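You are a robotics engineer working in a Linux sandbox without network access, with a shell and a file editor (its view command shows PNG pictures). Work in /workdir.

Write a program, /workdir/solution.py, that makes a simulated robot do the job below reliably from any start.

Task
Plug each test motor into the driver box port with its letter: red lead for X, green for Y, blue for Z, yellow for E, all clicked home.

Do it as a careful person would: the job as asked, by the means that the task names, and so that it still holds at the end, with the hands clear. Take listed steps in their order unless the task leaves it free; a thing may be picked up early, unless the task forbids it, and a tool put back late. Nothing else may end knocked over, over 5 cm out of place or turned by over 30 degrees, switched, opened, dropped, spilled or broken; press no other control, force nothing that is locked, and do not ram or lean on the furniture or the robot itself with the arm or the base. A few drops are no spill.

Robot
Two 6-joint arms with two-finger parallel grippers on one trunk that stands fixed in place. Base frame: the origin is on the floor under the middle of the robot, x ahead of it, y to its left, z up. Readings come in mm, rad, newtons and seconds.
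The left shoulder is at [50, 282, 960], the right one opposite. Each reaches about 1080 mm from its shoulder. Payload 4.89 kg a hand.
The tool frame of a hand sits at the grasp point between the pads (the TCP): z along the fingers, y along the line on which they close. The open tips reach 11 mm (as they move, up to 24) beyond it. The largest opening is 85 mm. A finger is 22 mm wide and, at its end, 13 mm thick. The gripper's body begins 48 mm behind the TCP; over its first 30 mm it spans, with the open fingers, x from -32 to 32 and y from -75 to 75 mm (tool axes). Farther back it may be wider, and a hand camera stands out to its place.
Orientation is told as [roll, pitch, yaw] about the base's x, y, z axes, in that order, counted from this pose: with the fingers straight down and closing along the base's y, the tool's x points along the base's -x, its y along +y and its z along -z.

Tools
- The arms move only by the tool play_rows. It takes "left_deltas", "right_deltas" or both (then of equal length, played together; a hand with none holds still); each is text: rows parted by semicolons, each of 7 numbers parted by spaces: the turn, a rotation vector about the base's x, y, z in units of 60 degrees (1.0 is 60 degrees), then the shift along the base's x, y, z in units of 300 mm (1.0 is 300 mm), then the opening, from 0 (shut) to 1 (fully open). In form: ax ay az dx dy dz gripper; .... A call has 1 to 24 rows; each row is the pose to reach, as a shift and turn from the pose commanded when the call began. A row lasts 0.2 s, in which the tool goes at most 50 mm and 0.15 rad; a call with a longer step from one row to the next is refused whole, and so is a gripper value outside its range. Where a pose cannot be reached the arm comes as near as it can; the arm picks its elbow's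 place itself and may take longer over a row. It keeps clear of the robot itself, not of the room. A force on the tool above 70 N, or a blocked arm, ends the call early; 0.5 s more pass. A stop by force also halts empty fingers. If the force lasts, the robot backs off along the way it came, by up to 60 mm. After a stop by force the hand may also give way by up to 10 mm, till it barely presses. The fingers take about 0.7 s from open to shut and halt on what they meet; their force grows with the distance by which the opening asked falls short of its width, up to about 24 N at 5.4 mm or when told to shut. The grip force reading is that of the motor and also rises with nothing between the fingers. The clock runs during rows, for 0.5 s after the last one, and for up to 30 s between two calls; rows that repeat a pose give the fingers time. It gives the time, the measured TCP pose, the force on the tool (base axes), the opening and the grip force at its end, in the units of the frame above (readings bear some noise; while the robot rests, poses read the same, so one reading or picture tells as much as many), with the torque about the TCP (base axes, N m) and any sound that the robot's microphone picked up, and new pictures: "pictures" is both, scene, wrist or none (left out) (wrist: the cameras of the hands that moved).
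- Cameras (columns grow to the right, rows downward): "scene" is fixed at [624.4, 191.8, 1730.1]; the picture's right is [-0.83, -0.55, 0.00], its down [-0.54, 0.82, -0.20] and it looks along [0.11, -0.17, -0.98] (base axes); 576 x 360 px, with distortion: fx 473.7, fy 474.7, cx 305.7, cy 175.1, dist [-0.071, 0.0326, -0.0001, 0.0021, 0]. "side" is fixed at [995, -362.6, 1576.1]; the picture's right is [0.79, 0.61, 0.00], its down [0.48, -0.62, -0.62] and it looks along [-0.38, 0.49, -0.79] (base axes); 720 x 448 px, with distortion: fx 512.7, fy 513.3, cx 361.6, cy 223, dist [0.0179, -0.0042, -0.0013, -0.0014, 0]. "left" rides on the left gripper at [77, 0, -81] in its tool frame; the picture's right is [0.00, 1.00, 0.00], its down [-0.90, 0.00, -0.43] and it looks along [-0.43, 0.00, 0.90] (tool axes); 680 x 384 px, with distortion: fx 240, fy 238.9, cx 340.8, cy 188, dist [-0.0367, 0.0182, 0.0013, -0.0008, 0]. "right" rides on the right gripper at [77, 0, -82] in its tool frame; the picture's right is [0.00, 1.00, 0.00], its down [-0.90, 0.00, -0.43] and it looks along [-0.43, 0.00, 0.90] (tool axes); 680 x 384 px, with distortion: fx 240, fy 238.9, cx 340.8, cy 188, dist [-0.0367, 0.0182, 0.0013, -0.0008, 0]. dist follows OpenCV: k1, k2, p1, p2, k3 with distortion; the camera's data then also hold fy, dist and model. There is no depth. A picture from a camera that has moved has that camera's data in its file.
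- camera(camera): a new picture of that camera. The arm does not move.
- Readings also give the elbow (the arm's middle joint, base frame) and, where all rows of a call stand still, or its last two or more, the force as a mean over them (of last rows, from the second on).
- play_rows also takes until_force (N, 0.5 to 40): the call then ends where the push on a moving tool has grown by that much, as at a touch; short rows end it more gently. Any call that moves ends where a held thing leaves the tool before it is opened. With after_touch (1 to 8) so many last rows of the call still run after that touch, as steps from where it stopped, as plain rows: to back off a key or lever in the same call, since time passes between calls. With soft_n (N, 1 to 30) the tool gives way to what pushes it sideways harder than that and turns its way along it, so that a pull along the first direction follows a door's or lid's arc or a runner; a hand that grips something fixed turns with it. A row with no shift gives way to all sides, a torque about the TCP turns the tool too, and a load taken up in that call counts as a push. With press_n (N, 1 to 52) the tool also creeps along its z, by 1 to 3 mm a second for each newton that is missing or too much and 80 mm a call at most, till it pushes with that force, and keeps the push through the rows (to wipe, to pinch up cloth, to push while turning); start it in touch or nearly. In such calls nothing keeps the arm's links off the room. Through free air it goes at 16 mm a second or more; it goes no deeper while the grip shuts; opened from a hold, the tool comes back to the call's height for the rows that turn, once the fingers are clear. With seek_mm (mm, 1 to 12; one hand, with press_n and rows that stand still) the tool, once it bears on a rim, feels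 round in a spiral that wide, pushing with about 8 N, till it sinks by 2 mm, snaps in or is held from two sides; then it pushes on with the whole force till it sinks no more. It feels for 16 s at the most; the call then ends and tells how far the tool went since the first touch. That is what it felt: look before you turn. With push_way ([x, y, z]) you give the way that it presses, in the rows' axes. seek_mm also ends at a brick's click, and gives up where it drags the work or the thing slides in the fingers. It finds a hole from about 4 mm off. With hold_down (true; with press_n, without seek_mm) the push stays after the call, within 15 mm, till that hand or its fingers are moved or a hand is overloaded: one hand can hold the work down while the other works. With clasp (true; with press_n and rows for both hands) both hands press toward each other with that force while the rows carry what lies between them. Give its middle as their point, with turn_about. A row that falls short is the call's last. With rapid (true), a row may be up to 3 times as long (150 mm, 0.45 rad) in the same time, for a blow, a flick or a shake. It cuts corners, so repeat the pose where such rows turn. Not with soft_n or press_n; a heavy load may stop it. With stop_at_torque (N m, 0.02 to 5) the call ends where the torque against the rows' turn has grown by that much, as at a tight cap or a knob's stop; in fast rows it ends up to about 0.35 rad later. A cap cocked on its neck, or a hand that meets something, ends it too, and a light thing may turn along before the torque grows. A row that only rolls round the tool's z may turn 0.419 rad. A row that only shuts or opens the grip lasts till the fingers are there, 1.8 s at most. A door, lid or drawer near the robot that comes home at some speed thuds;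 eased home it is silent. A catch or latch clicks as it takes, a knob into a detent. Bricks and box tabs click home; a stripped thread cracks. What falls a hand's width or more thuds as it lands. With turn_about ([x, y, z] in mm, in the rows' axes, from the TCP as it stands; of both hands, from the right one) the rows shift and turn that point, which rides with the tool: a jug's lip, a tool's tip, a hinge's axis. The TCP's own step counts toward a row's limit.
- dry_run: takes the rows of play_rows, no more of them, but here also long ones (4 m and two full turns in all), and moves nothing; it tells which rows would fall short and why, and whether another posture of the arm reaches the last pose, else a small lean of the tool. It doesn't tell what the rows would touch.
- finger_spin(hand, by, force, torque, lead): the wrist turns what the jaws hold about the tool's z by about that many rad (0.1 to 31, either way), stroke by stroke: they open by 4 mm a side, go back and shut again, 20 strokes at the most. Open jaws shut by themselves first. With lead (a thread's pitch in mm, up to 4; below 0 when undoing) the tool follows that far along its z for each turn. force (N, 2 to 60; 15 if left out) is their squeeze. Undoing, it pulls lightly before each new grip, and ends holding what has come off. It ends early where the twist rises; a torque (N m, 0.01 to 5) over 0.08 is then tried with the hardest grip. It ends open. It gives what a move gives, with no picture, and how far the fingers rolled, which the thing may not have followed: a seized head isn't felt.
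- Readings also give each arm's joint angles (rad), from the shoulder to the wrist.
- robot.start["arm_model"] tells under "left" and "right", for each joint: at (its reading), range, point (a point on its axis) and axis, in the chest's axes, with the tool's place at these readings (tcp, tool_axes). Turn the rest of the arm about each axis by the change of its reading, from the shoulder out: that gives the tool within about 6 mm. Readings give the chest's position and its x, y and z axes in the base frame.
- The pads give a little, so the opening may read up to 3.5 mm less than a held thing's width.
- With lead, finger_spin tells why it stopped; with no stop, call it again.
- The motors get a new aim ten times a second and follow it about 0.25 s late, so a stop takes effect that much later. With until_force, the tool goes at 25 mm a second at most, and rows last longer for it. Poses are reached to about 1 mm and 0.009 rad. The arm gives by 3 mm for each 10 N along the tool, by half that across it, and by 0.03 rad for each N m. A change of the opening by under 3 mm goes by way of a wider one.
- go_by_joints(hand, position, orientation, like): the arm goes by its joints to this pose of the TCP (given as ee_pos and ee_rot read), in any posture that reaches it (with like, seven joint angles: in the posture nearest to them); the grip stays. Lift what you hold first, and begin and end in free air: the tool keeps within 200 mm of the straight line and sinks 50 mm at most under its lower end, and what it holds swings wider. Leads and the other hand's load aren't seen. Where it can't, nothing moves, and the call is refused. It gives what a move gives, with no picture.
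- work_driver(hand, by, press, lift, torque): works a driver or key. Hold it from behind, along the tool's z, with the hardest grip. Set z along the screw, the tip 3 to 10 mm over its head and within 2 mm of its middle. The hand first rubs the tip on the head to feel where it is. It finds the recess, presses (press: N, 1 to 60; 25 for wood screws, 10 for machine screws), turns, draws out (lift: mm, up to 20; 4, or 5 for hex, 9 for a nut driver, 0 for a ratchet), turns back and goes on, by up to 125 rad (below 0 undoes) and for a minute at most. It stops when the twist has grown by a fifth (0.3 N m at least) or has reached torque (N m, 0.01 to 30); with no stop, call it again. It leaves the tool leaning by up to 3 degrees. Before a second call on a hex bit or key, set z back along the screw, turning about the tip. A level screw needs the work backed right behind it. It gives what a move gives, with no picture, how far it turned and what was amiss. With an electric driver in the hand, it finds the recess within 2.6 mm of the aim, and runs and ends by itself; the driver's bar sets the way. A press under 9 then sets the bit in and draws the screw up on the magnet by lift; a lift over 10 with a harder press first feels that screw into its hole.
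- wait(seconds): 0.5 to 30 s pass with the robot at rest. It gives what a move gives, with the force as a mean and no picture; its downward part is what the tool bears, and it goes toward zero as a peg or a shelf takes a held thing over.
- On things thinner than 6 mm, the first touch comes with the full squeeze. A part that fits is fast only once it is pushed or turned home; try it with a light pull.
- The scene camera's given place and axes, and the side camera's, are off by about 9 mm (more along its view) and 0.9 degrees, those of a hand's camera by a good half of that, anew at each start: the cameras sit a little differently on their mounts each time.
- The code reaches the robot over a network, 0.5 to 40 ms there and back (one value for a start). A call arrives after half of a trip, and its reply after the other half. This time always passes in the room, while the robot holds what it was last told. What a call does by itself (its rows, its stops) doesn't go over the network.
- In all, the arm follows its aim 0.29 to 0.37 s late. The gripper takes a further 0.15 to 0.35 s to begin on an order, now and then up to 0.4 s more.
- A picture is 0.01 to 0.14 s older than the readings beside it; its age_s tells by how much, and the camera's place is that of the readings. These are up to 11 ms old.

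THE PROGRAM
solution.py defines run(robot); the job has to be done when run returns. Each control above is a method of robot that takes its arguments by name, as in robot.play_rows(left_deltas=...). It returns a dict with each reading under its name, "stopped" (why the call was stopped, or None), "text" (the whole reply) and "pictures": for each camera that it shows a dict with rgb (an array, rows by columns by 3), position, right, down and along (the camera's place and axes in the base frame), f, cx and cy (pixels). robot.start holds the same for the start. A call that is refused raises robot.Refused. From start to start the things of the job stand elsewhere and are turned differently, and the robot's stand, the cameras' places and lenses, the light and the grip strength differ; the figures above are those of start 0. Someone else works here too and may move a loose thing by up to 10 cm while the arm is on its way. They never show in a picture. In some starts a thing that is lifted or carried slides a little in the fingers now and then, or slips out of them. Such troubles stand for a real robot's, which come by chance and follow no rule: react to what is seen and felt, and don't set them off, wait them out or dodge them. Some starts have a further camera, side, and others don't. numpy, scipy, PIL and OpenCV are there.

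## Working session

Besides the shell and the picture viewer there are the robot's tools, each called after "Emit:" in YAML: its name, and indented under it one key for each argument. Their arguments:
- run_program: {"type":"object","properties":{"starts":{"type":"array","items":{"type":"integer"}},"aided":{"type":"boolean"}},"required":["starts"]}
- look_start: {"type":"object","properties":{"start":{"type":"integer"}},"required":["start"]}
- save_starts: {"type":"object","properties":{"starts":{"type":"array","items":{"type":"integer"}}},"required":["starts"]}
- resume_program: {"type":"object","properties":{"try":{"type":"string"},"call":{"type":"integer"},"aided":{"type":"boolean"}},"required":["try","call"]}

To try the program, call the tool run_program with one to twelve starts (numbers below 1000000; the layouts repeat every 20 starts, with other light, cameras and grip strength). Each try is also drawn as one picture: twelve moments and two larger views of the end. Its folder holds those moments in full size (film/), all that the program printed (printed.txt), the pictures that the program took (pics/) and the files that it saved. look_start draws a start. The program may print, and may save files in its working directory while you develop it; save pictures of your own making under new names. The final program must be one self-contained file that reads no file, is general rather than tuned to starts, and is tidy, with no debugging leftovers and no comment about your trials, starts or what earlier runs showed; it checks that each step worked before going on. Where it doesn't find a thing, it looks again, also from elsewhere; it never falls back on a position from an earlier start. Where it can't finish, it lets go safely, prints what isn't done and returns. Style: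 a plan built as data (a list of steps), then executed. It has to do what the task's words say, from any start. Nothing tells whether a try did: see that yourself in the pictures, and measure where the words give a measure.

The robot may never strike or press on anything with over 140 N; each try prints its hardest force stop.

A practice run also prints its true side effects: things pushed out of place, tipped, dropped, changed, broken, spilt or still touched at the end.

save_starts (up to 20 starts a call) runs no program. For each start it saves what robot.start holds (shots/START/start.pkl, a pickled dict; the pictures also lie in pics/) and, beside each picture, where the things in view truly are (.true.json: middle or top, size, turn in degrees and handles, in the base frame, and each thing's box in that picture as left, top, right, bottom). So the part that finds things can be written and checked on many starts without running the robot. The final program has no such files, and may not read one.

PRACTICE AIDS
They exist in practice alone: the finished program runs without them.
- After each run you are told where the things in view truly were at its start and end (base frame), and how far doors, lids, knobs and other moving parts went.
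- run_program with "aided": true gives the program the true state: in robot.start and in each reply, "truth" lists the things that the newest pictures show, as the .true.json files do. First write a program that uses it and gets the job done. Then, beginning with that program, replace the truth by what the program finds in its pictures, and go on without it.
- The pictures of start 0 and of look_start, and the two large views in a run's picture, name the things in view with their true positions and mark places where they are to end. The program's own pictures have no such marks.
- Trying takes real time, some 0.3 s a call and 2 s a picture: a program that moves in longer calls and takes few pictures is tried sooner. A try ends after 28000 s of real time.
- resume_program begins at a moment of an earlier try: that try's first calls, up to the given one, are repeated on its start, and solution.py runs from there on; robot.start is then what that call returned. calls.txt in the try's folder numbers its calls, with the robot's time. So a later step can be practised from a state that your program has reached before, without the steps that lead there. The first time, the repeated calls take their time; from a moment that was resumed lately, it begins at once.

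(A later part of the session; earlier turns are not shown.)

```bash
        strain = min(max(self.arms.strain(hand, p @ place(0, 0, 0, 0, -25)) for p in (pose, socket.seat))
                     for hand in HANDS)
        return (12 - room) / 3 + cables + outside(pose.p) / 10 + taut / 5 + 3 * max(strain - 0.6, 0)

    def by_ends(self, plug, socket, hands=HANDS):
        """The best grasp across a plug's length, over its nose and boot, with a path to a place with more room."""
        lying, options = levelled(plug.pose), []
        for yaw, lean, back in itertools.product((-90, 90), (0, 7, 14, 21), (0, 3, 6)):
            pose = lying @ place(0, 0, 0, yaw) @ place(-back, 0, 3.3, 0, -lean)
            room = self.room(pose, 32.0, plug)
            for hand in hands if room > 1.2 else ():
                strain = self.arms.strain(hand, pose)
                if strain < 1:
                    cost = lean / 15 + back / 6 + strain + 3 / room + abs(pose.heading) / 90
                    options.append(Grasp("ends", hand, pose, 32.0, cost))
        grasp = cheapest(options)
        if grasp:
            shifts = itertools.product((-85, -70, -55, -40, -25, 0, 25), (-40, -20, 0, 20, 40))
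            yaws = (0, -np.sign(lying.heading) * max(abs(lying.heading) - 105, 15))
            spots = [place(lying.p[0] + x, lying.p[1] + y, BODY[2], lying.heading + yaw)
                     for x, y in shifts for yaw in yaws if np.hypot(x, y) > 22]
            spots = [spot for spot in spots if self.arms.strain(grasp.hand, spot @ lying.inv() @ grasp.pose) < 1]
            if not spots:
                return None
            spot = min(spots, key=lambda spot: self.resting_cost(plug, socket, spot) + 0.012 * np.linalg.norm(
                lying.step_to(spot) * [1, 1, 0, 0, 0, 30]))
            end = spot @ lying.inv() @ grasp.pose
            grasp.path = [grasp.pose.shifted(14 * EZ), end.shifted(14 * EZ), end]
        return grasp

    def by_cable(self, plug, socket, cable, skip=()):
        """The best grasp on a cable (points from its plug on), with a pull that brings the plug to the grasped place."""
        options = []
        for k in range(5, min(len(cable) - 3, 38), 2):
            line = cable[k - 2] - cable[k + 2]
            at = place(*cable[k][:2], BODY[2], np.degrees(np.arctan2(line[1], line[0])))
            if (outside(at.p) > 15 or any(np.linalg.norm(at.p - point) < 15 for point in skip)
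                    or cables_at(self.views, plug.colour, at, (-14, 14), 0, 16, -3)):
                continue
            resting = self.resting_cost(plug, socket, at)
            for hand, about, lean, swerve in itertools.product(HANDS, (0, 180), (0, 12), (0, -25, 25, -50, 50)):
                pose = lowered(at @ place(0, 0, 0, about, -lean), 18.0, 0.5)
                pull = turn(swerve) @ at.R[:, 0] * -(5.0 * k + 25)
                end = Pose(pose.p + pull, turn(swerve) @ pose.R)
                strain = max(self.arms.strain(hand, p) for p in (pose, end))
                if strain < 1 and outside(end.p) < 10 and self.room(pose, 18.0) > 2.5:
                    path = [pose.shifted(14 * EZ), end.shifted(14 * EZ), end.shifted(5 * EZ)]
                    if min(distance_to(self.boxes, p(hand_points(18.0))) for p in path) > 2.5:
                        cost = k / 10 + resting + strain + lean / 20 + abs(swerve) / 40 + abs(pose.heading) / 180
                        options.append(Grasp("cable", hand, pose, 18.0, cost, path))
        return cheapest(options)
E
cat > src/g_job.py <<'E'


# ---------------------------------------------------------------- finding the rig

LOOKOUTS = ((600, 330, 1120, 0, -15), (720, 160, 1120, 0, 0), (520, 420, 1180, 0, -25))
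CLOSE_LOOKS = (((-30, 125, 60, 0, -25), (-45, 160, 90, 40, -10), (-10, 130, 115, -30, -5)),
               ((-45, 115, 75, 0, -20), (-60, 190, 80, 25, -20), (-20, 120, 130, 10, -5)))
OVERVIEWS = ((-105, 100, 200, 0, 0, -10), (-60, 130, 230, 10, -5, -14), (-150, 110, 170, -10, -10, -12))
PARKED = (-190, 295, 230)


def mirrored(x, y, z, yaw=0.0, pitch=0.0, roll=0.0):
    """A pose for the left hand and its mirror image for the right."""
    return {hand: place(x, SIDE[hand] * y, z, SIDE[hand] * yaw, pitch, SIDE[hand] * roll) for hand in HANDS}


def view_from(arms, frame, pose, pictures="wrist"):
    """Pictures with both hands at a pose and its mirror image."""
    goals = {hand: [frame @ goal] for hand, goal in mirrored(*pose).items()}
    if arms.move(goals, rest=2, pictures=pictures):
        arms.move(goals, rest=2, pictures=pictures)
    return arms.views()


def locate_rig(arms):
    """Find the rig, set the arms' frame on it and calibrate the hand cameras. Gives its sockets, or None."""
    arms.grip = {hand: 4.0 for hand in HANDS}
    views = [view for view in arms.views() if not view.hand]
    for attempt, lookout in enumerate((None,) + LOOKOUTS):
        if lookout:
            views = view_from(arms, arms.frame, lookout, "both")
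        rough = find_rig(views, lone=True)
        if rough is None:
            continue
        views = view_from(arms, rough, OVERVIEWS[0])
        rig = find_rig(views)
        if rig is None:
            continue
        for pose in CLOSE_LOOKS[attempt % 2] + OVERVIEWS[:1]:
            views += view_from(arms, rig, pose)
        marks = rig_marks()
        result = calibrate(views, rig, marks)
        if result:
            arms.frame, arms.mounts = result
            return [Socket(f"{name} {mark.letter}", LEAD_OF[mark.letter], mark.middle[1]) for mark in marks
                    for kind, name in (("box top", "port"), ("motor", "motor")) if mark.kind == kind]
    return None


# ---------------------------------------------------------------- the job

@dataclass
class Step:
    """One step of the plan: "clear" moves stray plugs away from a socket, "plug" plugs its lead in."""
    action: str
    socket: Socket


class Job:
    def __init__(self, arms, sockets):
        self.arms, self.sockets = arms, sockets
        self.scene = None
        self.pulled = []

    def mate(self, socket):
        """The socket for the same lead's other end."""
        return next(s for s in self.sockets if s.colour == socket.colour and s is not socket)

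    # -------- looking

    def survey(self):
        """Find the loose plugs, and check that those that were clicked home are still there."""
        loose, missing = {}, list(TINT)
        for pose in OVERVIEWS:
            views = view_from(self.arms, place(0, 0, 0), pose)
            for colour in list(missing):
                home = [s for s in self.sockets if s.colour == colour and s.clicked]
                for socket in home:
                    socket.clicked = likeness(views, colour, [socket.seat])[0][0] > 0.35
                home = [s for s in home if s.clicked]
                found = find_plugs(views, colour) if len(home) < 2 else []
                found = [p for p in found if all(np.linalg.norm(p.pose.p - s.seat.p) > 12 for s in home)][:2 - len(home)]
                loose[colour] = max(loose.get(colour, []), found, key=len)
                if len(loose[colour]) + len(home) == 2:
                    missing.remove(colour)
            if not missing:
                break
        self.scene = Scene(self.arms, self.sockets, views, [plug for plugs in loose.values() for plug in plugs])
        note("survey", self.scene)  #DBG

    def plug_for(self, socket):
        """The loose plug that goes to a socket: the lead's left one to its left socket."""
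        plugs = [plug for plug in self.scene.loose if plug.colour == socket.colour]
        leftward = np.sign(socket.y - self.mate(socket).y)
        if len(plugs) == 1 and not self.mate(socket).clicked and leftward * plugs[0].pose.R[1, 0] < 0:
            return None
        return max(plugs, key=lambda plug: 1000 * socket.holds(plug.pose) + leftward * plug.pose.p[1], default=None)

    def in_hand(self, view, colour, expected, spread):
        """The pose of the held plug in the hand's frame, or None if the picture doesn't show it there."""
        start = view.pose @ expected
        tries = [start @ place(x, 0, z, 0, pitch) for x in range(-8, 9, 2) for z in (0, -3) for pitch in (-12, 0, 12)]
        outline_only = View.whole(view)
        fill = likeness([outline_only], colour, [start] + tries)[0]
        first = start if fill[0] > fill.max() - 0.15 else tries[int(np.argmax(fill)) - 1]
        pose = fit_plug([outline_only], colour, first, spread, start)
        note("in hand", colour, view, start, pose)  #DBG
        return view.pose.inv() @ pose if likeness([outline_only], colour, [pose])[0][0] > 0.6 else None

    # -------- planning

    def make_plan(self):
        """The steps that are left: a lead that is half done first, then the leads from the rig outward."""
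        def lead_rank(colour):
            plugs = [plug for plug in self.scene.loose if plug.colour == colour]
            begun = any(s.clicked for s in self.sockets if s.colour == colour)
            return (not begun, min((-plug.pose.p[0] for plug in plugs), default=300)
                    + 60 * sum(self.scene.covered(plug) for plug in plugs))

        def end_rank(socket):
            plug = self.plug_for(socket)
            grasp = plug and not self.scene.covered(plug) and self.scene.by_sides(plug, socket)
            other = self.plug_for(self.mate(socket))
            drag = max(np.linalg.norm(other.pose.p - socket.seat.p) - 300, 0) if other else 0
            return (grasp.cost if grasp else 10) + drag / 50

        plan = []
        for colour in sorted(TINT, key=lead_rank):
            ends = sorted((s for s in self.sockets if s.colour == colour and not s.clicked), key=end_rank)
            plan += [Step("clear", socket) for socket in ends] + [Step("plug", socket) for socket in ends]
        return plan

    def do(self, step):
        """Carry out a step; tells if its aim was reached."""
        note("step", step.action, step.socket.name)  #DBG
        return self.clear(step.socket) if step.action == "clear" else self.plug_in(step.socket)

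    def clear(self, socket):
        """Move plugs out from under the place of a socket's plug and cable, and those of its own lead from the rig."""
        for _ in range(3):
            for other in (s for s in self.sockets if not s.clicked):
                plug = self.plug_for(other)
                if plug is None or plug.pose.p[0] < -62 or other.holds(plug.pose):
                    continue
                beneath = other.colour != socket.colour and abs(plug.pose.p[1] - socket.y) < 45
                if beneath or (other is socket and not self.scene.by_sides(plug, other)):
                    self.make_room(plug, other, 0)
                    self.survey()
                    break
            else:
                break
        return True

    def plug_in(self, socket):
        """Get the lead's plug into a socket, making room for the fingers where they need it."""
        refused = moves = 0
        for _ in range(6):
            plug = self.plug_for(socket)
            grasp = plug and not refused and not self.scene.covered(plug) and self.scene.by_sides(plug, socket)
            if grasp:
                refused = self.seat(plug, socket, grasp) == "no room"
            else:
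                refused, moves = False, moves + 1
                self.make_room(plug, socket, moves - 1)
            self.survey()
            if socket.clicked:
                return True
        return False

    # -------- taking hold

    def hover(self, grasp):
        """Bring a hand over its grasp and the other out of the way. Gives the picture from there."""
        arms, above = self.arms, grasp.pose.shifted(48 * EZ)
        arms.grip[grasp.hand] = grasp.opening
        arms.move({hand: [above.shifted(35 * EZ), above] if hand == grasp.hand else [parked, parked]
                   for hand, parked in mirrored(*PARKED).items()})
        arms.reach({grasp.hand: above}, 3.0)
        return arms.look(grasp.hand)[0]

    def look_closer(self, plug, grasp):
        """Correct a plug's pose from over its grasp; tells if it still lies there."""
        views, lying = [self.hover(grasp)], levelled(plug.pose)
        tries = [lying @ place(x, y, 0, yaw) for x in (0, -4, 4) for y in (0, -4, 4) for yaw in (0, -15, 15)]
        pose = fit_plug(views, plug.colour, search_plug(views, plug.colour, tries), (4, 4, 0.7, 3, 3, 15), lying)
        (fill,), (ends,) = likeness(views, plug.colour, [pose])
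        note("closer", plug.colour, views[0], plug.pose, pose, fill, ends)  #DBG
        plug.pose, self.scene.views = pose, views
        return fill > 0.55 and ends > 0.25

    def descend(self, grasp, force):
        """Lower the open fingers to a grasp, or till they touch. Tells how far over it they are."""
        arms, hand = self.arms, grasp.hand
        arms.grip[hand] = grasp.opening
        arms.move({hand: [grasp.pose.shifted(z * EZ) for z in (40, 22)]})
        if not arms.reach({hand: grasp.pose.shifted(22 * EZ)}, 0.7):
            return np.inf
        arms.move({hand: [grasp.pose]}, pace=2.5, until_force=force)
        return arms.pose(hand).p[2] - grasp.pose.p[2]

    def shut(self, hand):
        """Shut the fingers; gives the opening that is left."""
        self.arms.set_grip(hand, 0.0, rest=0)
        return self.arms.opening(hand)

    def let_go(self, hand, opening):
        """Open the fingers and lift them clear."""
        self.arms.set_grip(hand, opening)
        pose = self.arms.pose(hand)
        self.arms.move({hand: [pose.shifted([-2 * (pose.p[0] > -30), 0, 20]), pose.shifted([-10, 0, 65])]}, pace=25, rest=0)

    def set_down(self, hand, path, opening):
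        """Carry what is held along a path whose last leg ends on whatever lies there, and let go."""
        if not self.arms.move({hand: path[:-1]}, pace=15):
            self.arms.move({hand: path[-1:]}, pace=3, rest=0, until_force=2)
        self.let_go(hand, opening)

    # -------- making room

    def make_room(self, plug, socket, tried):
        """Move a plug to where it can be taken by its sides: by its ends if they are free, else by its cable."""
        grasp = plug and tried % 2 == 0 and not self.scene.covered(plug) and self.scene.by_ends(plug, socket)
        if grasp:
            self.move_by_ends(plug, socket, grasp)
        else:
            self.move_by_cable(plug, socket)

    def move_by_ends(self, plug, socket, grasp):
        hand = grasp.hand
        before = levelled(plug.pose)
        if not self.look_closer(plug, grasp):
            return
        spot = grasp.path[-1] @ grasp.pose.inv() @ before
        grasp = self.scene.by_ends(plug, socket, [hand])
        if grasp is None:
            return
        note("ends", grasp)  #DBG
        end = spot @ levelled(plug.pose).inv() @ grasp.pose
        grasp.pose = grasp.pose.shifted(-3 * EZ)
        if self.descend(grasp, 2.0) < 6:
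            self.arms.move({hand: [self.arms.pose(hand).shifted(0.4 * EZ)]})
            if self.shut(hand) > 15:
                return self.set_down(hand, [self.arms.pose(hand).shifted(14 * EZ), end.shifted(14 * EZ), end], 33.0)
        self.let_go(hand, 33.0)

    def move_by_cable(self, plug, socket):
        mate = self.mate(socket)
        other = mate.seat if mate.clicked else getattr(self.plug_for(mate), "pose", None)
        boots = [pose([BOOT_END - 3, 0, 0]) for pose in (plug and plug.pose, other) if pose]
        if not boots:
            return
        cable = trace_cable(self.scene.views, socket.colour, *boots)
        if plug is None:
            plug, cable = Plug(socket.colour, place(0, 0, 0)), cable[::-1]
        grasp = self.scene.by_cable(plug, socket, cable, self.pulled[-2:])
        note("cable", grasp, cable)  #DBG
        if grasp is None:
            return
        self.pulled.append(np.r_[grasp.pose.p[:2], BODY[2]])
        view = self.hover(grasp)
        across = np.arange(-12, 12.1, 0.5)
        flat = place(*grasp.pose.p[:2], 2.5, grasp.pose.heading)
        shown = agreed(colour_at([view], socket.colour, flat(np.mgrid[-8:9:4.0, -12:12.1:0.5, 0:1][..., 0].T))).mean(axis=1)
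        if shown.max() < 0.4:
            return
        grasp.pose = grasp.pose.shifted(flat.R[:, 1] * across[np.argmax(ndimage.uniform_filter1d(shown, 9))] - 2.5 * EZ)
        if self.descend(grasp, 2.0) < 5:
            self.arms.move({grasp.hand: [self.arms.pose(grasp.hand).shifted(0.8 * EZ)]})
            if 1.0 < self.shut(grasp.hand) < 5.5:
                return self.set_down(grasp.hand, grasp.path, 16.0)
        self.let_go(grasp.hand, 18.0)

    # -------- plugging in

    def seat(self, plug, socket, grasp):
        """Take a plug by its sides and click it into its socket. Tells what went wrong, if anything."""
        arms, hand = self.arms, grasp.hand
        if not self.look_closer(plug, grasp):
            return "moved"
        grasp = not self.scene.covered(plug) and self.scene.by_sides(plug, socket, [hand])
        note("sides", grasp)  #DBG
        if not grasp:
            return "no room"
        width = self.shut(hand) if self.descend(grasp, 4.0) < 2.5 else np.inf
        expected = arms.pose(hand).inv() @ levelled(plug.pose)
        held = place(expected.p[0], 0, expected.p[2], 0, np.degrees(np.arcsin(-expected.R[2, 0])))
        held = 14.2 < width < 17.8 and self.in_hand(arms.look(hand)[0], plug.colour, held, (2, 0.3, 0.5, 1, 4, 1))
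        if not held:
            self.let_go(hand, grasp.opening)
            return "no room" if width > 5 else "moved"
        if not socket.holds(plug.pose) and not self.carry(hand, held, socket):
            self.let_go(hand, grasp.opening)
            return "slipped"
        socket.clicked = self.push_home(hand, held, socket)
        if socket.clicked:
            self.let_go(hand, 23.0)
            return None
        pose = arms.pose(hand)
        self.set_down(hand, [pose.shifted([-25, 0, 0]), pose.shifted([-80, 0, 5]), pose.shifted([-80, 0, -20])], 27.0)
        return "jammed"

    def carry(self, hand, held, socket):
        """Bring the held plug before its socket, turned early so that the cable bows away from the rig."""
        start, mate = self.arms.pose(hand) @ held, self.mate(socket)
        y = (start.p[1] + socket.y) / 2
        if mate.clicked:
            y = np.clip(y, mate.y - 225, mate.y + 225)
        lifted = (start @ place(-15, 0, 0)).shifted([-5, 0, 42])
        path = [(start @ place(-5, 0, 0)).shifted(16 * EZ), lifted, place(min(start.p[0], -100), y, 52),
                place(-75, socket.y, 48), socket.seat.shifted([-24, 0, 6]), socket.seat.shifted([-15, 0, 0])]
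        return not self.arms.move({hand: [pose @ held.inv() for pose in path]}, pace=28) and self.arms.opening(hand) > 14

    def push_home(self, hand, held, socket):
        """Push the held plug in till it clicks, aiming anew where it meets the rim."""
        arms = self.arms
        for attempt in range(4):
            held = self.in_hand(arms.look(hand)[0], socket.colour, held, (1.5, 0.3, 0.8, 1, 4, 1))
            if held is None:
                return False
            home = socket.seat @ held.inv()
            if not socket.holds(arms.pose(hand) @ held) or attempt:
                arms.reach({hand: home.shifted(-12 * EX)}, 0.35)
            note("aim", socket, held)  #DBG
            arms.move({hand: [home.shifted(8 * EX)]}, pace=1.5, rest=0, until_force=16)
            note("pushed", socket, held)  #DBG
            if arms.heard("snap"):
                return True
            if attempt:
                arms.move({hand: [arms.pose(hand)]}, rest=3, press_n=16, seek_mm=5, push_way=list(arms.frame.R[:, 0]))
                if arms.heard("snap"):
                    return True
            if arms.opening(hand) < 14:
                return False
            arms.move({hand: [arms.pose(hand).shifted(-5 * EX)]}, pace=3)
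        return False


def run(robot):
    arms = Arms(robot)
    sockets = locate_rig(arms)
    if sockets is None:
        print("Not done: the driver box and the motors weren't found, so no lead is plugged in.")
        return
    job = Job(arms, sockets)
    job.survey()
    for _ in range(3):
        for step in job.make_plan():
            job.do(step)
    left = [socket.name for socket in sockets if not socket.clicked]
    print("Not done: no plug is clicked home in " + ", ".join(left) + "." if left else "All four leads are clicked home.")
E
python - <<'E'
s=open('/workdir/src/a_head.py').read()
s=s.replace('''    def project(self, points, camera=None):''','''    def whole(self):
        """This view with no pixel marked as hidden, for what lies between the fingers."""
        view = copy.copy(self)
        view.open = np.ones_like(self.open)
        return view

    def project(self, points, camera=None):''').replace("import itertools\n","import copy\nimport itertools\n")
open('/workdir/src/a_head.py','w').write(s)
s=open('/workdir/src/c_leads.py').read()
s=s.replace("reach, held)","reach)").replace("prior=None, held=False","prior=None").replace("    if not held:\n        good &=","    good &=")
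open('/workdir/src/c_leads.py','w').write(s)
s=open('/workdir/src/g_job.py').read()
s=s.replace("View.whole(view)","view.whole()")
open('/workdir/src/g_job.py','w').write(s)
s=open('/workdir/viz.py').read()
s=s.replace("pose,1.0,held)","pose,1.0)")
open('/workdir/viz.py','w').write(s)
E
cat > src/z_debug.py <<'E'


import pickle, time
np.set_printoptions(precision=1, suppress=True, linewidth=250)
_LOG = open("log.txt", "w"); _REC = []; _A = [None]; _N = [0]
def _say(*a): print(*a, file=_LOG, flush=True)
def _e(p):
    e = Rotation.from_matrix(p.R).as_euler("xyz", degrees=True)
    return "(%.1f %.1f %.1f|%.0f %.0f %.0f)" % (*p.p, e[2], e[1], e[0])
def _truth(colour=None):
    t = _A[0].reply.get("truth")
    if not t: return []
    t = t["things"] if isinstance(t, dict) else t
    return [(q["name"].split()[0], _A[0].frame.inv() @ place(*q["centre"], q["yaw"] + 90, q["tilt"] - 90) @ place(-4, 0, 0)) for q in t if "plug" in q["name"] and (not colour or q["name"].startswith(colour))]
def _near(colour, pose):
    T = _truth(colour)
    return "true " + _e(min(T, key=lambda t: np.linalg.norm(t[1].p - pose.p))[1]) if T else ""
def trace(arms, paths, options):
    _A[0] = arms; r = arms.reply; _N[0] += 1
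    known = ("time_s", "left_", "right_", "chest", "left joints", "right joints", "stopped in")
    extra = [l[:150] for l in r["text"].split("\n") if l and not l.startswith(known)]
    _say("   #%d %.1f" % (_N[0], r["time_s"]), *["%s%s off %s F%s o%.1f" % (h[0], _e(arms.pose(h)), arms.pose(h).p - paths[h][-1].p, arms.force(h), arms.opening(h)) for h in paths], {k: v for k, v in options.items() if k != "push_way"} or "", (r["stopped"] or "")[:110], extra or "")
    if r.get("pictures"):
        q = dict(r); q["n"] = _N[0]; _REC.append(q)
def note(kind, *a):
    if kind == "survey":
        _say("survey", [s.name for s in a[0].sockets if s.clicked], *["%s%s" % (p.colour[0], _e(p.pose)) for p in a[0].loose])
        for c, q in _truth():
            if not any(p.colour == c and np.linalg.norm(p.pose.p - q.p) < 4 and abs(wrap(p.pose.heading - q.heading)) < 12 for p in a[0].loose) and not any(s.clicked and np.linalg.norm(s.seat.p - q.p) < 2.5 for s in a[0].sockets):
                _say("  MISMATCH", c, _e(q))
    elif kind == "in hand":
        _say(" in hand", a[0], _e(a[2]), "->", _e(a[3]), _near(a[0], a[3]), "rel", _e(a[1].pose.inv() @ a[3]))
    elif kind == "closer":
        _say(" closer", a[0], _e(a[2]), "->", _e(a[3]), _near(a[0], a[3]), "%.2f %.2f" % a[4:])
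    elif kind in ("sides", "ends", "cable"):
        g = a[0]; _say(" " + kind, g and (g.hand, _e(g.pose), g.opening, round(float(g.cost), 2), g.path and _e(g.path[-1])))
    elif kind in ("aim", "pushed"):
        h = min(HANDS, key=lambda h: np.linalg.norm(_A[0].pose(h).p - a[0].seat.p))
        _say(" " + kind, _e(a[0].seat.inv() @ _A[0].pose(h) @ a[1]))
    else: _say(kind, *a)
_run = run
def run(robot):
    t = time.time()
    try: _run(robot)
    finally:
        pickle.dump(_REC, open("rec.pkl", "wb"))
        if _A[0]: pickle.dump((_A[0].frame.p, _A[0].frame.R, _A[0].mounts), open("cal.pkl", "wb")); _say("rig", _e(_A[0].frame), "real", round(time.time() - t))
E
cat > build.sh <<'E'
#!/bin/bash
# build.sh dbg | final
cd /workdir
if [ "$1" = final ]; then cat src/[a-y]_*.py | grep -v '#DBG$' > solution.py; else cat src/[a-z]_*.py > solution.py; fi
python -c "import ast;ast.parse(open('solution.py').read())"; wc -l solution.py
E
chmod +x build.sh; sed -i 's/^open(.\/workdir\/built.py.*/open("\/workdir\/built.py","w").write(src+"\\ndef note(*a): pass\\ndef trace(*a): pass\\n")/' dev.py; ./build.sh dbg
cat > t9.py <<'E'
from t7 import *
for d in sorted(glob.glob('runs/007*')):
    rec,rig,mounts=load(d); r=rec[-1]; r['arm_model']=pickle.load(open('shots/0/start.pkl','rb'))['arm_model']
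    arms=arms_of(r,rig,mounts); V=arms.views(); t=time.time()
    S=[Socket('port '+l,LEAD_OF[l],y) for l,y in zip('XYZE',PORT_Y)]+[Socket('motor '+l,LEAD_OF[l],y) for l,y in zip('YEXZ',MOTOR_Y)]
    job=Job(arms,S); job.scene=sc=Scene(arms,S,V,[p for c in TINT for p in find_plugs(V,c)])
    print(d,[s.socket.name for s in job.make_plan() if s.action=='plug'],round(time.time()-t,1))
    for s in S:
        p=job.plug_for(s)
        if not p: print('none'); continue
        t=time.time(); g=sc.by_sides(p,s); e=not g and sc.by_ends(p,s)
        if not g or sc.covered(p): 
            c=sc.by_cable(p,s,trace_cable(V,s.colour,p.pose([-23,0,0]),job.plug_for(job.mate(s)).pose([-23,0,0])))
            print('  ',s.name,p.pose.p,'cov',sc.covered(p),'sides',g and (g.hand,eul(g.pose)),'ends',e and (e.hand,e.pose.p,eul(e.pose),e.path[-1].p),'cable',c and (c.pose.p,c.path[-1].p),round(time.time()-t,1))
E
python t9.py
```

```text
1218 solution.py
runs/007_start40 ['port E', 'motor E', 'port Z', 'motor Z', 'port X', 'motor X', 'port Y', 'motor Y'] 3.0
   port Z [-23.61 247.     6.13] cov False sides None ends ('left', array([-26.55, 247.59,   9.3 ]), array([  0.  ,   0.  , -11.38]), array([-111.3 ,  268.34,    9.3 ])) cable (array([-43.75, 138.72,   0.5 ]), array([-43.75,  28.72,   5.5 ])) 1.3
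   motor E [ -7.72 205.13   6.14] cov False sides None ends None cable None 0.1
   motor Z [ -12.4  -117.06    6.05] cov False sides None ends ('right', array([ -15.4 , -116.87,    9.3 ]), array([ 0.  , -7.  , -3.63]), array([ -70.34, -117.65,    9.3 ])) cable (array([-39.3 ,  86.36,   2.79]), array([-158.34,  259.36,    7.79])) 0.6
runs/007_start43 ['port E', 'motor E', 'port Z', 'motor Z', 'port X', 'motor X', 'port Y', 'motor Y'] 3.1
runs/007_start46 ['port X', 'motor X', 'port Z', 'motor Z', 'port E', 'motor E', 'port Y', 'motor Y'] 2.9
   port X [ -6.53 238.05   5.98] cov False sides None ends ('left', array([-12.52, 238.38,   9.3 ]), array([ 0.  ,  0.  , -3.16]), array([-52.23, 259.92,   9.3 ])) cable None 0.4
   motor X [ -14.7  -133.73    5.5 ] cov False sides None ends ('right', array([ -14.7 , -133.73,    9.3 ]), array([ 0.  ,  0.  , -0.27]), array([ -54.7 , -133.73,    9.3 ])) cable None 0.3
runs/007_start47 ['port E', 'motor E', 'port X', 'motor X', 'port Y', 'motor Y', 'port Z', 'motor Z'] 2.9
runs/007_start48 ['port X', 'motor X', 'port E', 'motor E', 'port Y', 'motor Y', 'motor Z', 'port Z'] 2.8
runs/007_start56 ['port X', 'motor X', 'motor Z', 'port Z', 'port E', 'motor E', 'port Y', 'motor Y'] 3.2
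   port Z [-13.78  94.34   6.14] cov False sides None ends ('left', array([-19.41,  96.41,   9.3 ]), array([  0.  ,  -7.  , -20.12]), array([-73.69,  77.8 ,   9.3 ])) cable (array([-65.33, -23.52,   0.5 ]), array([-106.55, -146.81,    5.5 ])) 0.8
   motor Y [-210.54    0.42    5.98] cov False sides None ends ('left', array([-210.54,    0.42,    9.3 ]), array([ 0.  ,  0.  , 70.21]), array([-185.54,    0.42,    9.3 ])) cable (array([-162.97,  -14.85,    0.5 ]), array([-115.36,  -30.1 ,    5.5 ])) 1.1
   motor X [ -9.39 -62.93   5.64] cov False sides None ends ('left', array([-15.3 , -63.98,   9.3 ]), array([ -0.  , -21.  ,  10.09]), array([-54.82, -85.48,   9.3 ])) cable (array([-67.07, 120.25,   0.5 ]), array([-186.15,  280.94,    5.5 ])) 0.5
```

Emit:
run_program:
  starts: [63,64,66]
  aided: true

```text
start 63: the program ran to its end; ended at 388 s after 198 calls; force stops 0; side effects: none; picture: runs/008_start63/film.png
truly, at the start (base frame, mm): red motor lead middle [757.0, 95.0, 742.0]; red plug middle [770.0, 284.0, 746.0], turned -4.0 degrees; red plug middle [744.0, -95.0, 746.0], turned 176.0 degrees; green motor lead middle [689.0, -33.0, 742.0]; green plug middle [677.0, 156.0, 746.0], turned 4.0 degrees; green plug middle [701.0, -223.0, 746.0], turned -176.0 degrees; blue motor lead middle [748.0, 213.0, 742.0]; blue plug middle [784.0, 400.0, 746.0], turned -11.0 degrees; blue plug middle [711.0, 27.0, 746.0], turned 169.0 degrees; yellow motor lead middle [792.0, -17.0, 742.0]; yellow plug middle [788.0, 173.0, 746.0], turned 1.0 degrees; yellow plug middle [796.0, -207.0, 746.0], turned -179.0 degrees; flank rib middle [687.0, -303.0, 778.0], turned -90.0 degrees; loin rib middle [687.0, -395.0, 773.0], turned -90.0 degrees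; chest rib middle [799.0, -303.0, 781.0], turned -90.0 degrees
truly, at the end (base frame, mm): red motor lead middle [742.0, 32.0, 750.0]; red plug middle [830.0, 126.0, 766.0], turned -90.0 degrees; red plug middle [830.0, -80.0, 765.0], turned -90.0 degrees; green motor lead middle [741.0, 185.0, 752.0]; green plug middle [830.0, 295.0, 766.0], turned -90.0 degrees; green plug middle [830.0, 89.0, 766.0], turned -90.0 degrees; blue motor lead middle [742.0, -42.0, 751.0]; blue plug middle [830.0, 50.0, 766.0], turned -90.0 degrees; blue plug middle [830.0, -155.0, 765.0], turned -90.0 degrees; yellow motor lead middle [747.0, 101.0, 752.0]; yellow plug middle [830.0, 220.0, 766.0], turned -90.0 degrees; yellow plug middle [830.0, 13.0, 766.0], turned -91.0 degrees; flank rib middle [687.0, -303.0, 778.0], turned -90.0 degrees; chest rib middle [799.0, -303.0, 781.0], turned -90.0 degrees; neck frill middle [855.0, -307.0, 780.0], turned -90.0 degrees; loin rib middle [687.0, -395.0, 773.0], turned -90.0 degrees
All four leads are clicked home.

start 64: the program ran to its end; ended at 304 s after 150 calls; force stops 0; side effects: none; picture: runs/008_start64/film.png
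truly, at the start (base frame, mm): red motor lead middle [791.0, 60.0, 742.0]; red plug middle [799.0, 250.0, 746.0], turned -2.0 degrees; red plug middle [783.0, -130.0, 746.0], turned 178.0 degrees; green motor lead middle [726.0, 178.0, 742.0]; green plug middle [750.0, 366.0, 746.0], turned -7.0 degrees; green plug middle [703.0, -11.0, 746.0], turned 173.0 degrees; blue motor lead middle [787.0, 238.0, 742.0]; blue plug middle [827.0, 424.0, 746.0], turned -12.0 degrees; blue plug middle [747.0, 53.0, 746.0], turned 168.0 degrees; yellow motor lead middle [817.0, 136.0, 742.0]; yellow plug middle [820.0, 326.0, 746.0], turned -4.0 degrees; yellow plug middle [821.0, -54.0, 746.0], turned -179.0 degrees; flank rib middle [737.0, -253.0, 778.0], turned -90.0 degrees; loin rib middle [737.0, -345.0, 773.0], turned -90.0 degrees; chest rib middle [849.0, -253.0, 781.0], turned -90.0 degrees
truly, at the end (base frame, mm): red motor lead middle [790.0, 78.0, 752.0]; red plug middle [880.0, 176.0, 766.0], turned -90.0 degrees; red plug middle [880.0, -30.0, 766.0], turned -90.0 degrees; green motor lead middle [791.0, 236.0, 752.0]; green plug middle [880.0, 345.0, 765.0], turned -90.0 degrees; green plug middle [880.0, 138.0, 766.0], turned -90.0 degrees; blue motor lead middle [790.0, 3.0, 752.0]; blue plug middle [880.0, 101.0, 766.0], turned -90.0 degrees; blue plug middle [880.0, -105.0, 766.0], turned -90.0 degrees; yellow motor lead middle [792.0, 164.0, 751.0]; yellow plug middle [880.0, 270.0, 766.0], turned -90.0 degrees; yellow plug middle [880.0, 63.0, 766.0], turned -90.0 degrees; flank rib middle [737.0, -253.0, 778.0], turned -90.0 degrees; chest rib middle [849.0, -253.0, 781.0], turned -90.0 degrees; neck frill middle [905.0, -257.0, 780.0], turned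 -90.0 degrees; loin rib middle [737.0, -345.0, 773.0], turned -90.0 degrees
All four leads are clicked home.

start 66: the program ran to its end; ended at 118 s after 23 calls; force stops 0; side effects: none; picture: runs/008_start66/film.png
truly, at the start (base frame, mm): red motor lead middle [827.0, 122.0, 742.0]; red plug middle [832.0, 312.0, 746.0], turned -1.0 degrees; red plug middle [823.0, -68.0, 746.0], turned 179.0 degrees; green motor lead middle [648.0, 102.0, 742.0]; green plug middle [663.0, 291.0, 746.0], turned -5.0 degrees; green plug middle [633.0, -88.0, 746.0], turned 175.0 degrees; blue motor lead middle [730.0, -17.0, 744.0]; blue plug middle [700.0, 166.0, 746.0], turned -3.0 degrees; blue plug middle [785.0, -197.0, 746.0], turned -167.0 degrees; yellow motor lead middle [752.0, 89.0, 742.0]; yellow plug middle [769.0, 277.0, 746.0], turned -5.0 degrees; yellow plug middle [722.0, -99.0, 746.0], turned 171.0 degrees; flank rib middle [687.0, -303.0, 778.0], turned -90.0 degrees; chest rib middle [799.0, -303.0, 781.0], turned -90.0 degrees; loin rib middle [687.0, -395.0, 773.0], turned -90.0 degrees; neck frill middle [855.0, -307.0, 780.0], turned -90.0 degrees
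truly, at the end (base frame, mm): red motor lead middle [827.0, 122.0, 742.0]; red plug middle [832.0, 312.0, 746.0], turned -1.0 degrees; red plug middle [823.0, -68.0, 746.0], turned 179.0 degrees; green motor lead middle [648.0, 102.0, 742.0]; green plug middle [663.0, 291.0, 746.0], turned -5.0 degrees; green plug middle [633.0, -88.0, 746.0], turned 175.0 degrees; blue motor lead middle [730.0, -17.0, 744.0]; blue plug middle [700.0, 166.0, 746.0], turned -3.0 degrees; blue plug middle [785.0, -197.0, 746.0], turned -167.0 degrees; yellow motor lead middle [752.0, 89.0, 742.0]; yellow plug middle [769.0, 277.0, 746.0], turned -5.0 degrees; yellow plug middle [722.0, -99.0, 746.0], turned 171.0 degrees; flank rib middle [687.0, -303.0, 778.0], turned -90.0 degrees; chest rib middle [799.0, -303.0, 781.0], turned -90.0 degrees; neck frill middle [855.0, -307.0, 780.0], turned -90.0 degrees; loin rib middle [687.0, -395.0, 773.0], turned -90.0 degrees
Not done: the driver box and the motors weren't found, so no lead is plugged in.
```

```bash
cd /workdir; cut -c1-200 runs/008_start66/log.txt | head -8; grep -v "^   #" runs/008_start63/log.txt | cut -c1-260 | sed 's/^\(survey\).*/\1/' | head -130
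```

```text
   #1 5.4 l(724.7 178.0 940.6|0 -0 -10) off [0.7 2.7 1.2] F[ 0.3 -0.4 -0.6] o4.6 r(723.1 -24.4 938.8|0 0 10) off [-1.   0.3 -0.6] F[0.2 0.4 0.2] o2.8 {'pictures': 'wrist'}  
   #2 12.4 l(782.5 181.8 823.3|-0 -25 -0) off [-1.9 -1.1  0.5] F[0.9 0.4 0.2] o4.2 r(784.3 -66.4 821.9|0 -25 -0) off [-0.1  0.7 -0.9] F[ 0.6 -0.1  0.2] o2.8 {'pictures': 'wrist'}  
   #3 14.7 l(770.2 216.9 850.3|40 -10 0) off [ 0.8 -1.  -2.5] F[-0.3 -0.1  0. ] o5.1 r(770.9 -102.6 853.8|-40 -10 0) off [ 1.5 -0.5  1. ] F[-0.1 -0.1 -0.1] o2.8 {'pictures': 'wrist'}  
   #4 17.9 l(804.5 187.3 878.4|-30 -5 -0) off [ 0.  -0.6  0.6] F[0.3 0.1 0. ] o5.1 r(805.4 -72.5 878.4|30 -5 -0) off [ 0.9 -0.4  0.6] F[-0.1  0.  -0. ] o2.8 {'pictures': 'wrist'}  
   #5 20.1 l(709.4 158.0 963.6|-0 -0 -10) off [-0.   0.1  0.8] F[-0.8 -0.6  0.3] o5.1 r(708.2 -41.4 962.2|0 0 10) off [-1.2  0.7 -0.6] F[-0.6  0.5  0.5] o2.8 {'pictures': 'wrist'}  
   #6 30.7 l(598.9 330.5 1119.2|0 -15 -0) off [-1.1  0.5 -0.8] F[-0.2  0.7  0.3] o4.4 r(601.7 -328.6 1121.1|-0 -15 0) off [1.7 1.4 1.1] F[-0.2 -0.7  0.2] o2.8 {'pictures': 'both'}  
   #7 39.9 l(735.7 175.2 932.4|0 0 -10) off [ 0.5 -0.5  0.6] F[ 0.5 -0.4  0. ] o4.7 r(732.8 -24.8 930.9|0 -0 10) off [-2.4 -0.5 -0.9] F[ 0.2  0.8 -0.2] o2.8 {'pictures': 'wrist'}  
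   #8 46.8 l(771.3 172.9 838.2|-0 -20 -0) off [1.1 0.3 0.5] F[0.8 0.3 0. ] o4.7 r(771.1 -58.0 838.3|0 -20 0) off [ 0.9 -0.5  0.6] F[ 0.8 -0.5  0.3] o2.8 {'pictures': 'wrist'}  
survey
step clear port E
step clear motor E
step plug port E
 closer yellow (-42.3 -272.1 6.1|-87 2 1) -> (-41.6 -272.2 5.8|-88 2 1) true (-42.8 -273.0 6.4|-89 0 0) 0.97 1.00
 sides ('right', '(-41.6 -270.7 7.9|-88 -20 8)', 27.0, 1.31, None)
 in hand yellow (-40.3 -272.1 6.2|-85 -0 8) -> (-39.6 -271.4 6.1|-85 1 6) true (-41.0 -272.0 6.4|-87 0 0) rel (0.4 0.8 -3.6|0 22 -1)
 in hand yellow (-28.7 -57.3 23.7|-0 0 0) -> (-28.3 -58.0 23.8|0 1 0) true (-28.2 -58.8 24.4|-3 1 0) rel (0.8 0.1 -3.6|1 22 -1)
 aim (-12.0 -0.4 0.8|-0 0 0)
 pushed (-4.5 0.8 0.6|0 0 1)
 in hand yellow (-22.2 -58.2 26.0|0 -0 0) -> (-22.2 -58.2 26.1|0 2 -0) true (-22.2 -59.0 26.4|-1 0 0) rel (0.8 0.1 -3.6|1 25 -1)
 aim (-11.8 -0.4 -0.5|0 0 -0)
 pushed (-0.6 0.4 0.1|0 1 -0)
survey
step plug motor E
 closer yellow (-33.3 149.3 6.5|58 3 -3) -> (-33.7 148.8 5.9|59 2 0) true (-32.7 149.5 6.4|59 0 0) 0.98 0.88
 sides ('left', '(-34.5 147.5 5.3|59 -20 0)', 27.0, 0.51, None)
 in hand yellow (-33.9 148.9 6.0|59 -0 0) -> (-34.2 149.7 5.8|59 2 -1) true (-33.7 149.5 6.4|59 0 0) rel (2.9 0.7 -1.2|-1 22 -1)
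 in hand yellow (-27.7 148.7 25.7|-0 0 -0) -> (-26.4 148.6 25.0|-0 -2 -0) true (-26.6 147.9 26.5|1 2 0) rel (3.9 0.6 -2.3|-1 20 -1)
 aim (-11.6 -0.2 0.2|-0 -0 -0)
 pushed (1.3 -0.1 -0.6|-0 0 0)
survey
step clear port Z
step clear motor Z
step plug port Z
 closer blue (-55.2 325.1 7.2|80 0 -1) -> (-54.8 325.3 5.6|80 2 0) true (-53.8 326.1 6.4|80 0 0) 0.98 1.00
 sides ('left', '(-55.1 323.8 5.3|80 -20 0)', 27.0, 0.13, None)
 in hand blue (-55.1 325.3 6.0|80 0 -0) -> (-55.9 325.4 5.9|79 2 -1) true (-54.8 326.1 6.4|80 0 0) rel (0.5 0.8 1.3|-0 22 -1)
 in hand blue (-28.7 -18.7 23.8|0 -0 0) -> (-28.0 -18.7 23.0|0 1 -0) true (-26.1 -19.1 23.6|1 3 0) rel (0.9 0.8 0.3|-0 23 -1)
 aim (-11.6 0.2 -0.2|-0 0 -0)
 pushed (-1.6 0.0 0.1|-0 0 -0)
survey
step plug motor Z
 closer blue (-137.2 -49.3 6.9|-70 5 2) -> (-136.2 -48.6 6.1|-71 1 -1) true (-137.4 -49.9 6.4|-72 0 0) 0.99 1.00
 sides ('right', '(-136.7 -47.2 7.3|-71 -12 0)', 27.0, 1.08, None)
 in hand blue (-134.8 -48.1 6.0|-71 0 -0) -> (-133.4 -49.5 5.9|-71 4 -1) true (-134.5 -50.0 6.4|-70 0 0) rel (1.6 0.8 -1.6|-1 16 -1)
 in hand blue (-25.8 -224.2 25.3|-0 0 0) -> (-26.2 -224.9 25.1|0 1 1) true (-26.6 -225.0 26.6|-0 4 -0) rel (1.1 0.1 -1.7|0 17 -0)
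 aim (-11.6 0.8 -1.7|-0 0 -0)
 pushed (-0.9 -0.4 -0.8|-0 1 -0)
survey
step clear port X
step clear motor X
step plug port X
 closer red (-68.6 210.2 5.6|85 1 -1) -> (-68.8 209.8 5.5|86 2 0) true (-67.7 210.1 6.4|86 0 0) 0.97 1.00
 sides ('left', '(-68.9 208.3 5.3|86 -20 -0)', 27.0, 0.18, None)
 in hand red (-67.7 209.7 6.0|86 0 0) -> (-68.6 209.8 5.8|85 3 -1) true (-67.7 210.1 6.4|86 0 0) rel (2.1 0.9 -1.2|-0 23 -1)
 in hand red (-28.7 57.2 24.7|0 -0 -0) -> (-27.5 56.9 24.1|0 -3 -1) true (-27.9 55.9 25.8|1 6 0) rel (3.0 0.6 -2.2|-0 20 -1)
 aim (-12.2 -0.7 -0.6|0 0 -0)
 pushed (0.5 -0.1 -0.9|-0 1 -0)
survey
step plug motor X
 closer red (-91.0 -162.9 4.3|-95 -2 4) -> (-90.2 -162.2 5.6|-96 1 -0) true (-92.1 -162.9 6.4|-96 0 0) 0.98 1.00
 sides ('right', '(-90.1 -160.7 7.3|-96 -12 0)', 27.0, 1.09, None)
survey
 closer red (-90.7 -163.1 3.9|-95 -2 4) -> (-91.3 -162.2 5.6|-97 -1 3) true (-92.1 -162.9 6.4|-96 0 0) 1.00 1.00
 ends ('right', '(-91.3 -162.2 9.3|-7 0 0)', 32.0, 0.15, '(-66.3 -162.2 9.3|-7 0 0)')
survey
 closer red (-84.8 -176.9 6.3|-58 2 -0) -> (-83.9 -176.5 5.9|-63 1 -0) true (-84.3 -177.3 6.4|-63 0 0) 0.99 1.00
 sides ('right', '(-84.6 -175.2 7.3|-63 -12 -0)', 27.0, 1.09, None)
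 in hand red (-84.7 -177.0 6.0|-63 -0 0) -> (-83.4 -177.8 5.8|-62 1 -0) true (-84.4 -177.4 6.4|-62 1 0) rel (2.6 0.8 -1.7|0 13 -1)
 in hand red (-26.7 -148.2 23.1|-0 -0 0) -> (-27.2 -148.6 22.4|0 2 1) true (-27.4 -149.0 22.6|-0 3 0) rel (2.0 0.4 -2.3|0 15 -0)
 aim (-11.6 -0.4 0.2|0 -0 -0)
 pushed (-0.7 -0.2 -0.5|-0 1 0)
survey
step clear port Y
step clear motor Y
step plug port Y
 closer green (-136.9 -289.7 5.3|-88 0 -2) -> (-136.5 -288.5 5.8|-86 2 -0) true (-138.1 -288.8 6.4|-86 0 0) 0.97 1.00
 sides ('right', '(-136.6 -287.1 5.3|-86 -20 0)', 27.0, 0.07, None)
 in hand green (-134.9 -288.4 6.0|-86 0 -0) -> (-133.7 -288.2 5.7|-86 1 -1) true (-135.1 -288.8 6.4|-86 0 0) rel (0.4 1.2 1.1|-0 21 -1)
 in hand green (-23.8 19.7 25.6|0 0 -0) -> (-23.6 18.8 25.4|1 1 0) true (-23.0 18.9 26.4|-0 1 0) rel (0.5 0.3 0.9|0 22 -0)
 aim (-13.5 0.0 0.5|0 -0 0)
 pushed (-0.0 -0.1 -0.3|0 1 -0)
survey
step plug motor Y
 closer green (-185.1 171.2 6.1|50 0 1) -> (-185.2 171.1 5.6|50 2 0) true (-184.1 171.3 6.4|50 0 0) 0.97 1.00
 sides ('left', '(-186.2 170.0 5.3|50 -20 0)', 27.0, 0.04, None)
 in hand green (-184.7 170.7 6.0|50 -0 0) -> (-185.1 171.1 5.7|50 2 -1) true (-184.1 171.3 6.4|50 0 0) rel (1.5 0.6 -0.0|-0 22 -1)
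 in hand green (-29.0 224.7 25.7|-0 0 -0) -> (-27.5 224.6 25.1|-0 -1 -0) true (-27.4 223.9 26.6|1 3 0) rel (2.7 0.5 -1.2|-0 21 -1)
 aim (-12.0 0.2 0.8|0 0 0)
 pushed (1.2 0.3 -1.1|-0 0 -0)
survey
rig (838.0 70.1 739.6|0 0 0) real 544
```

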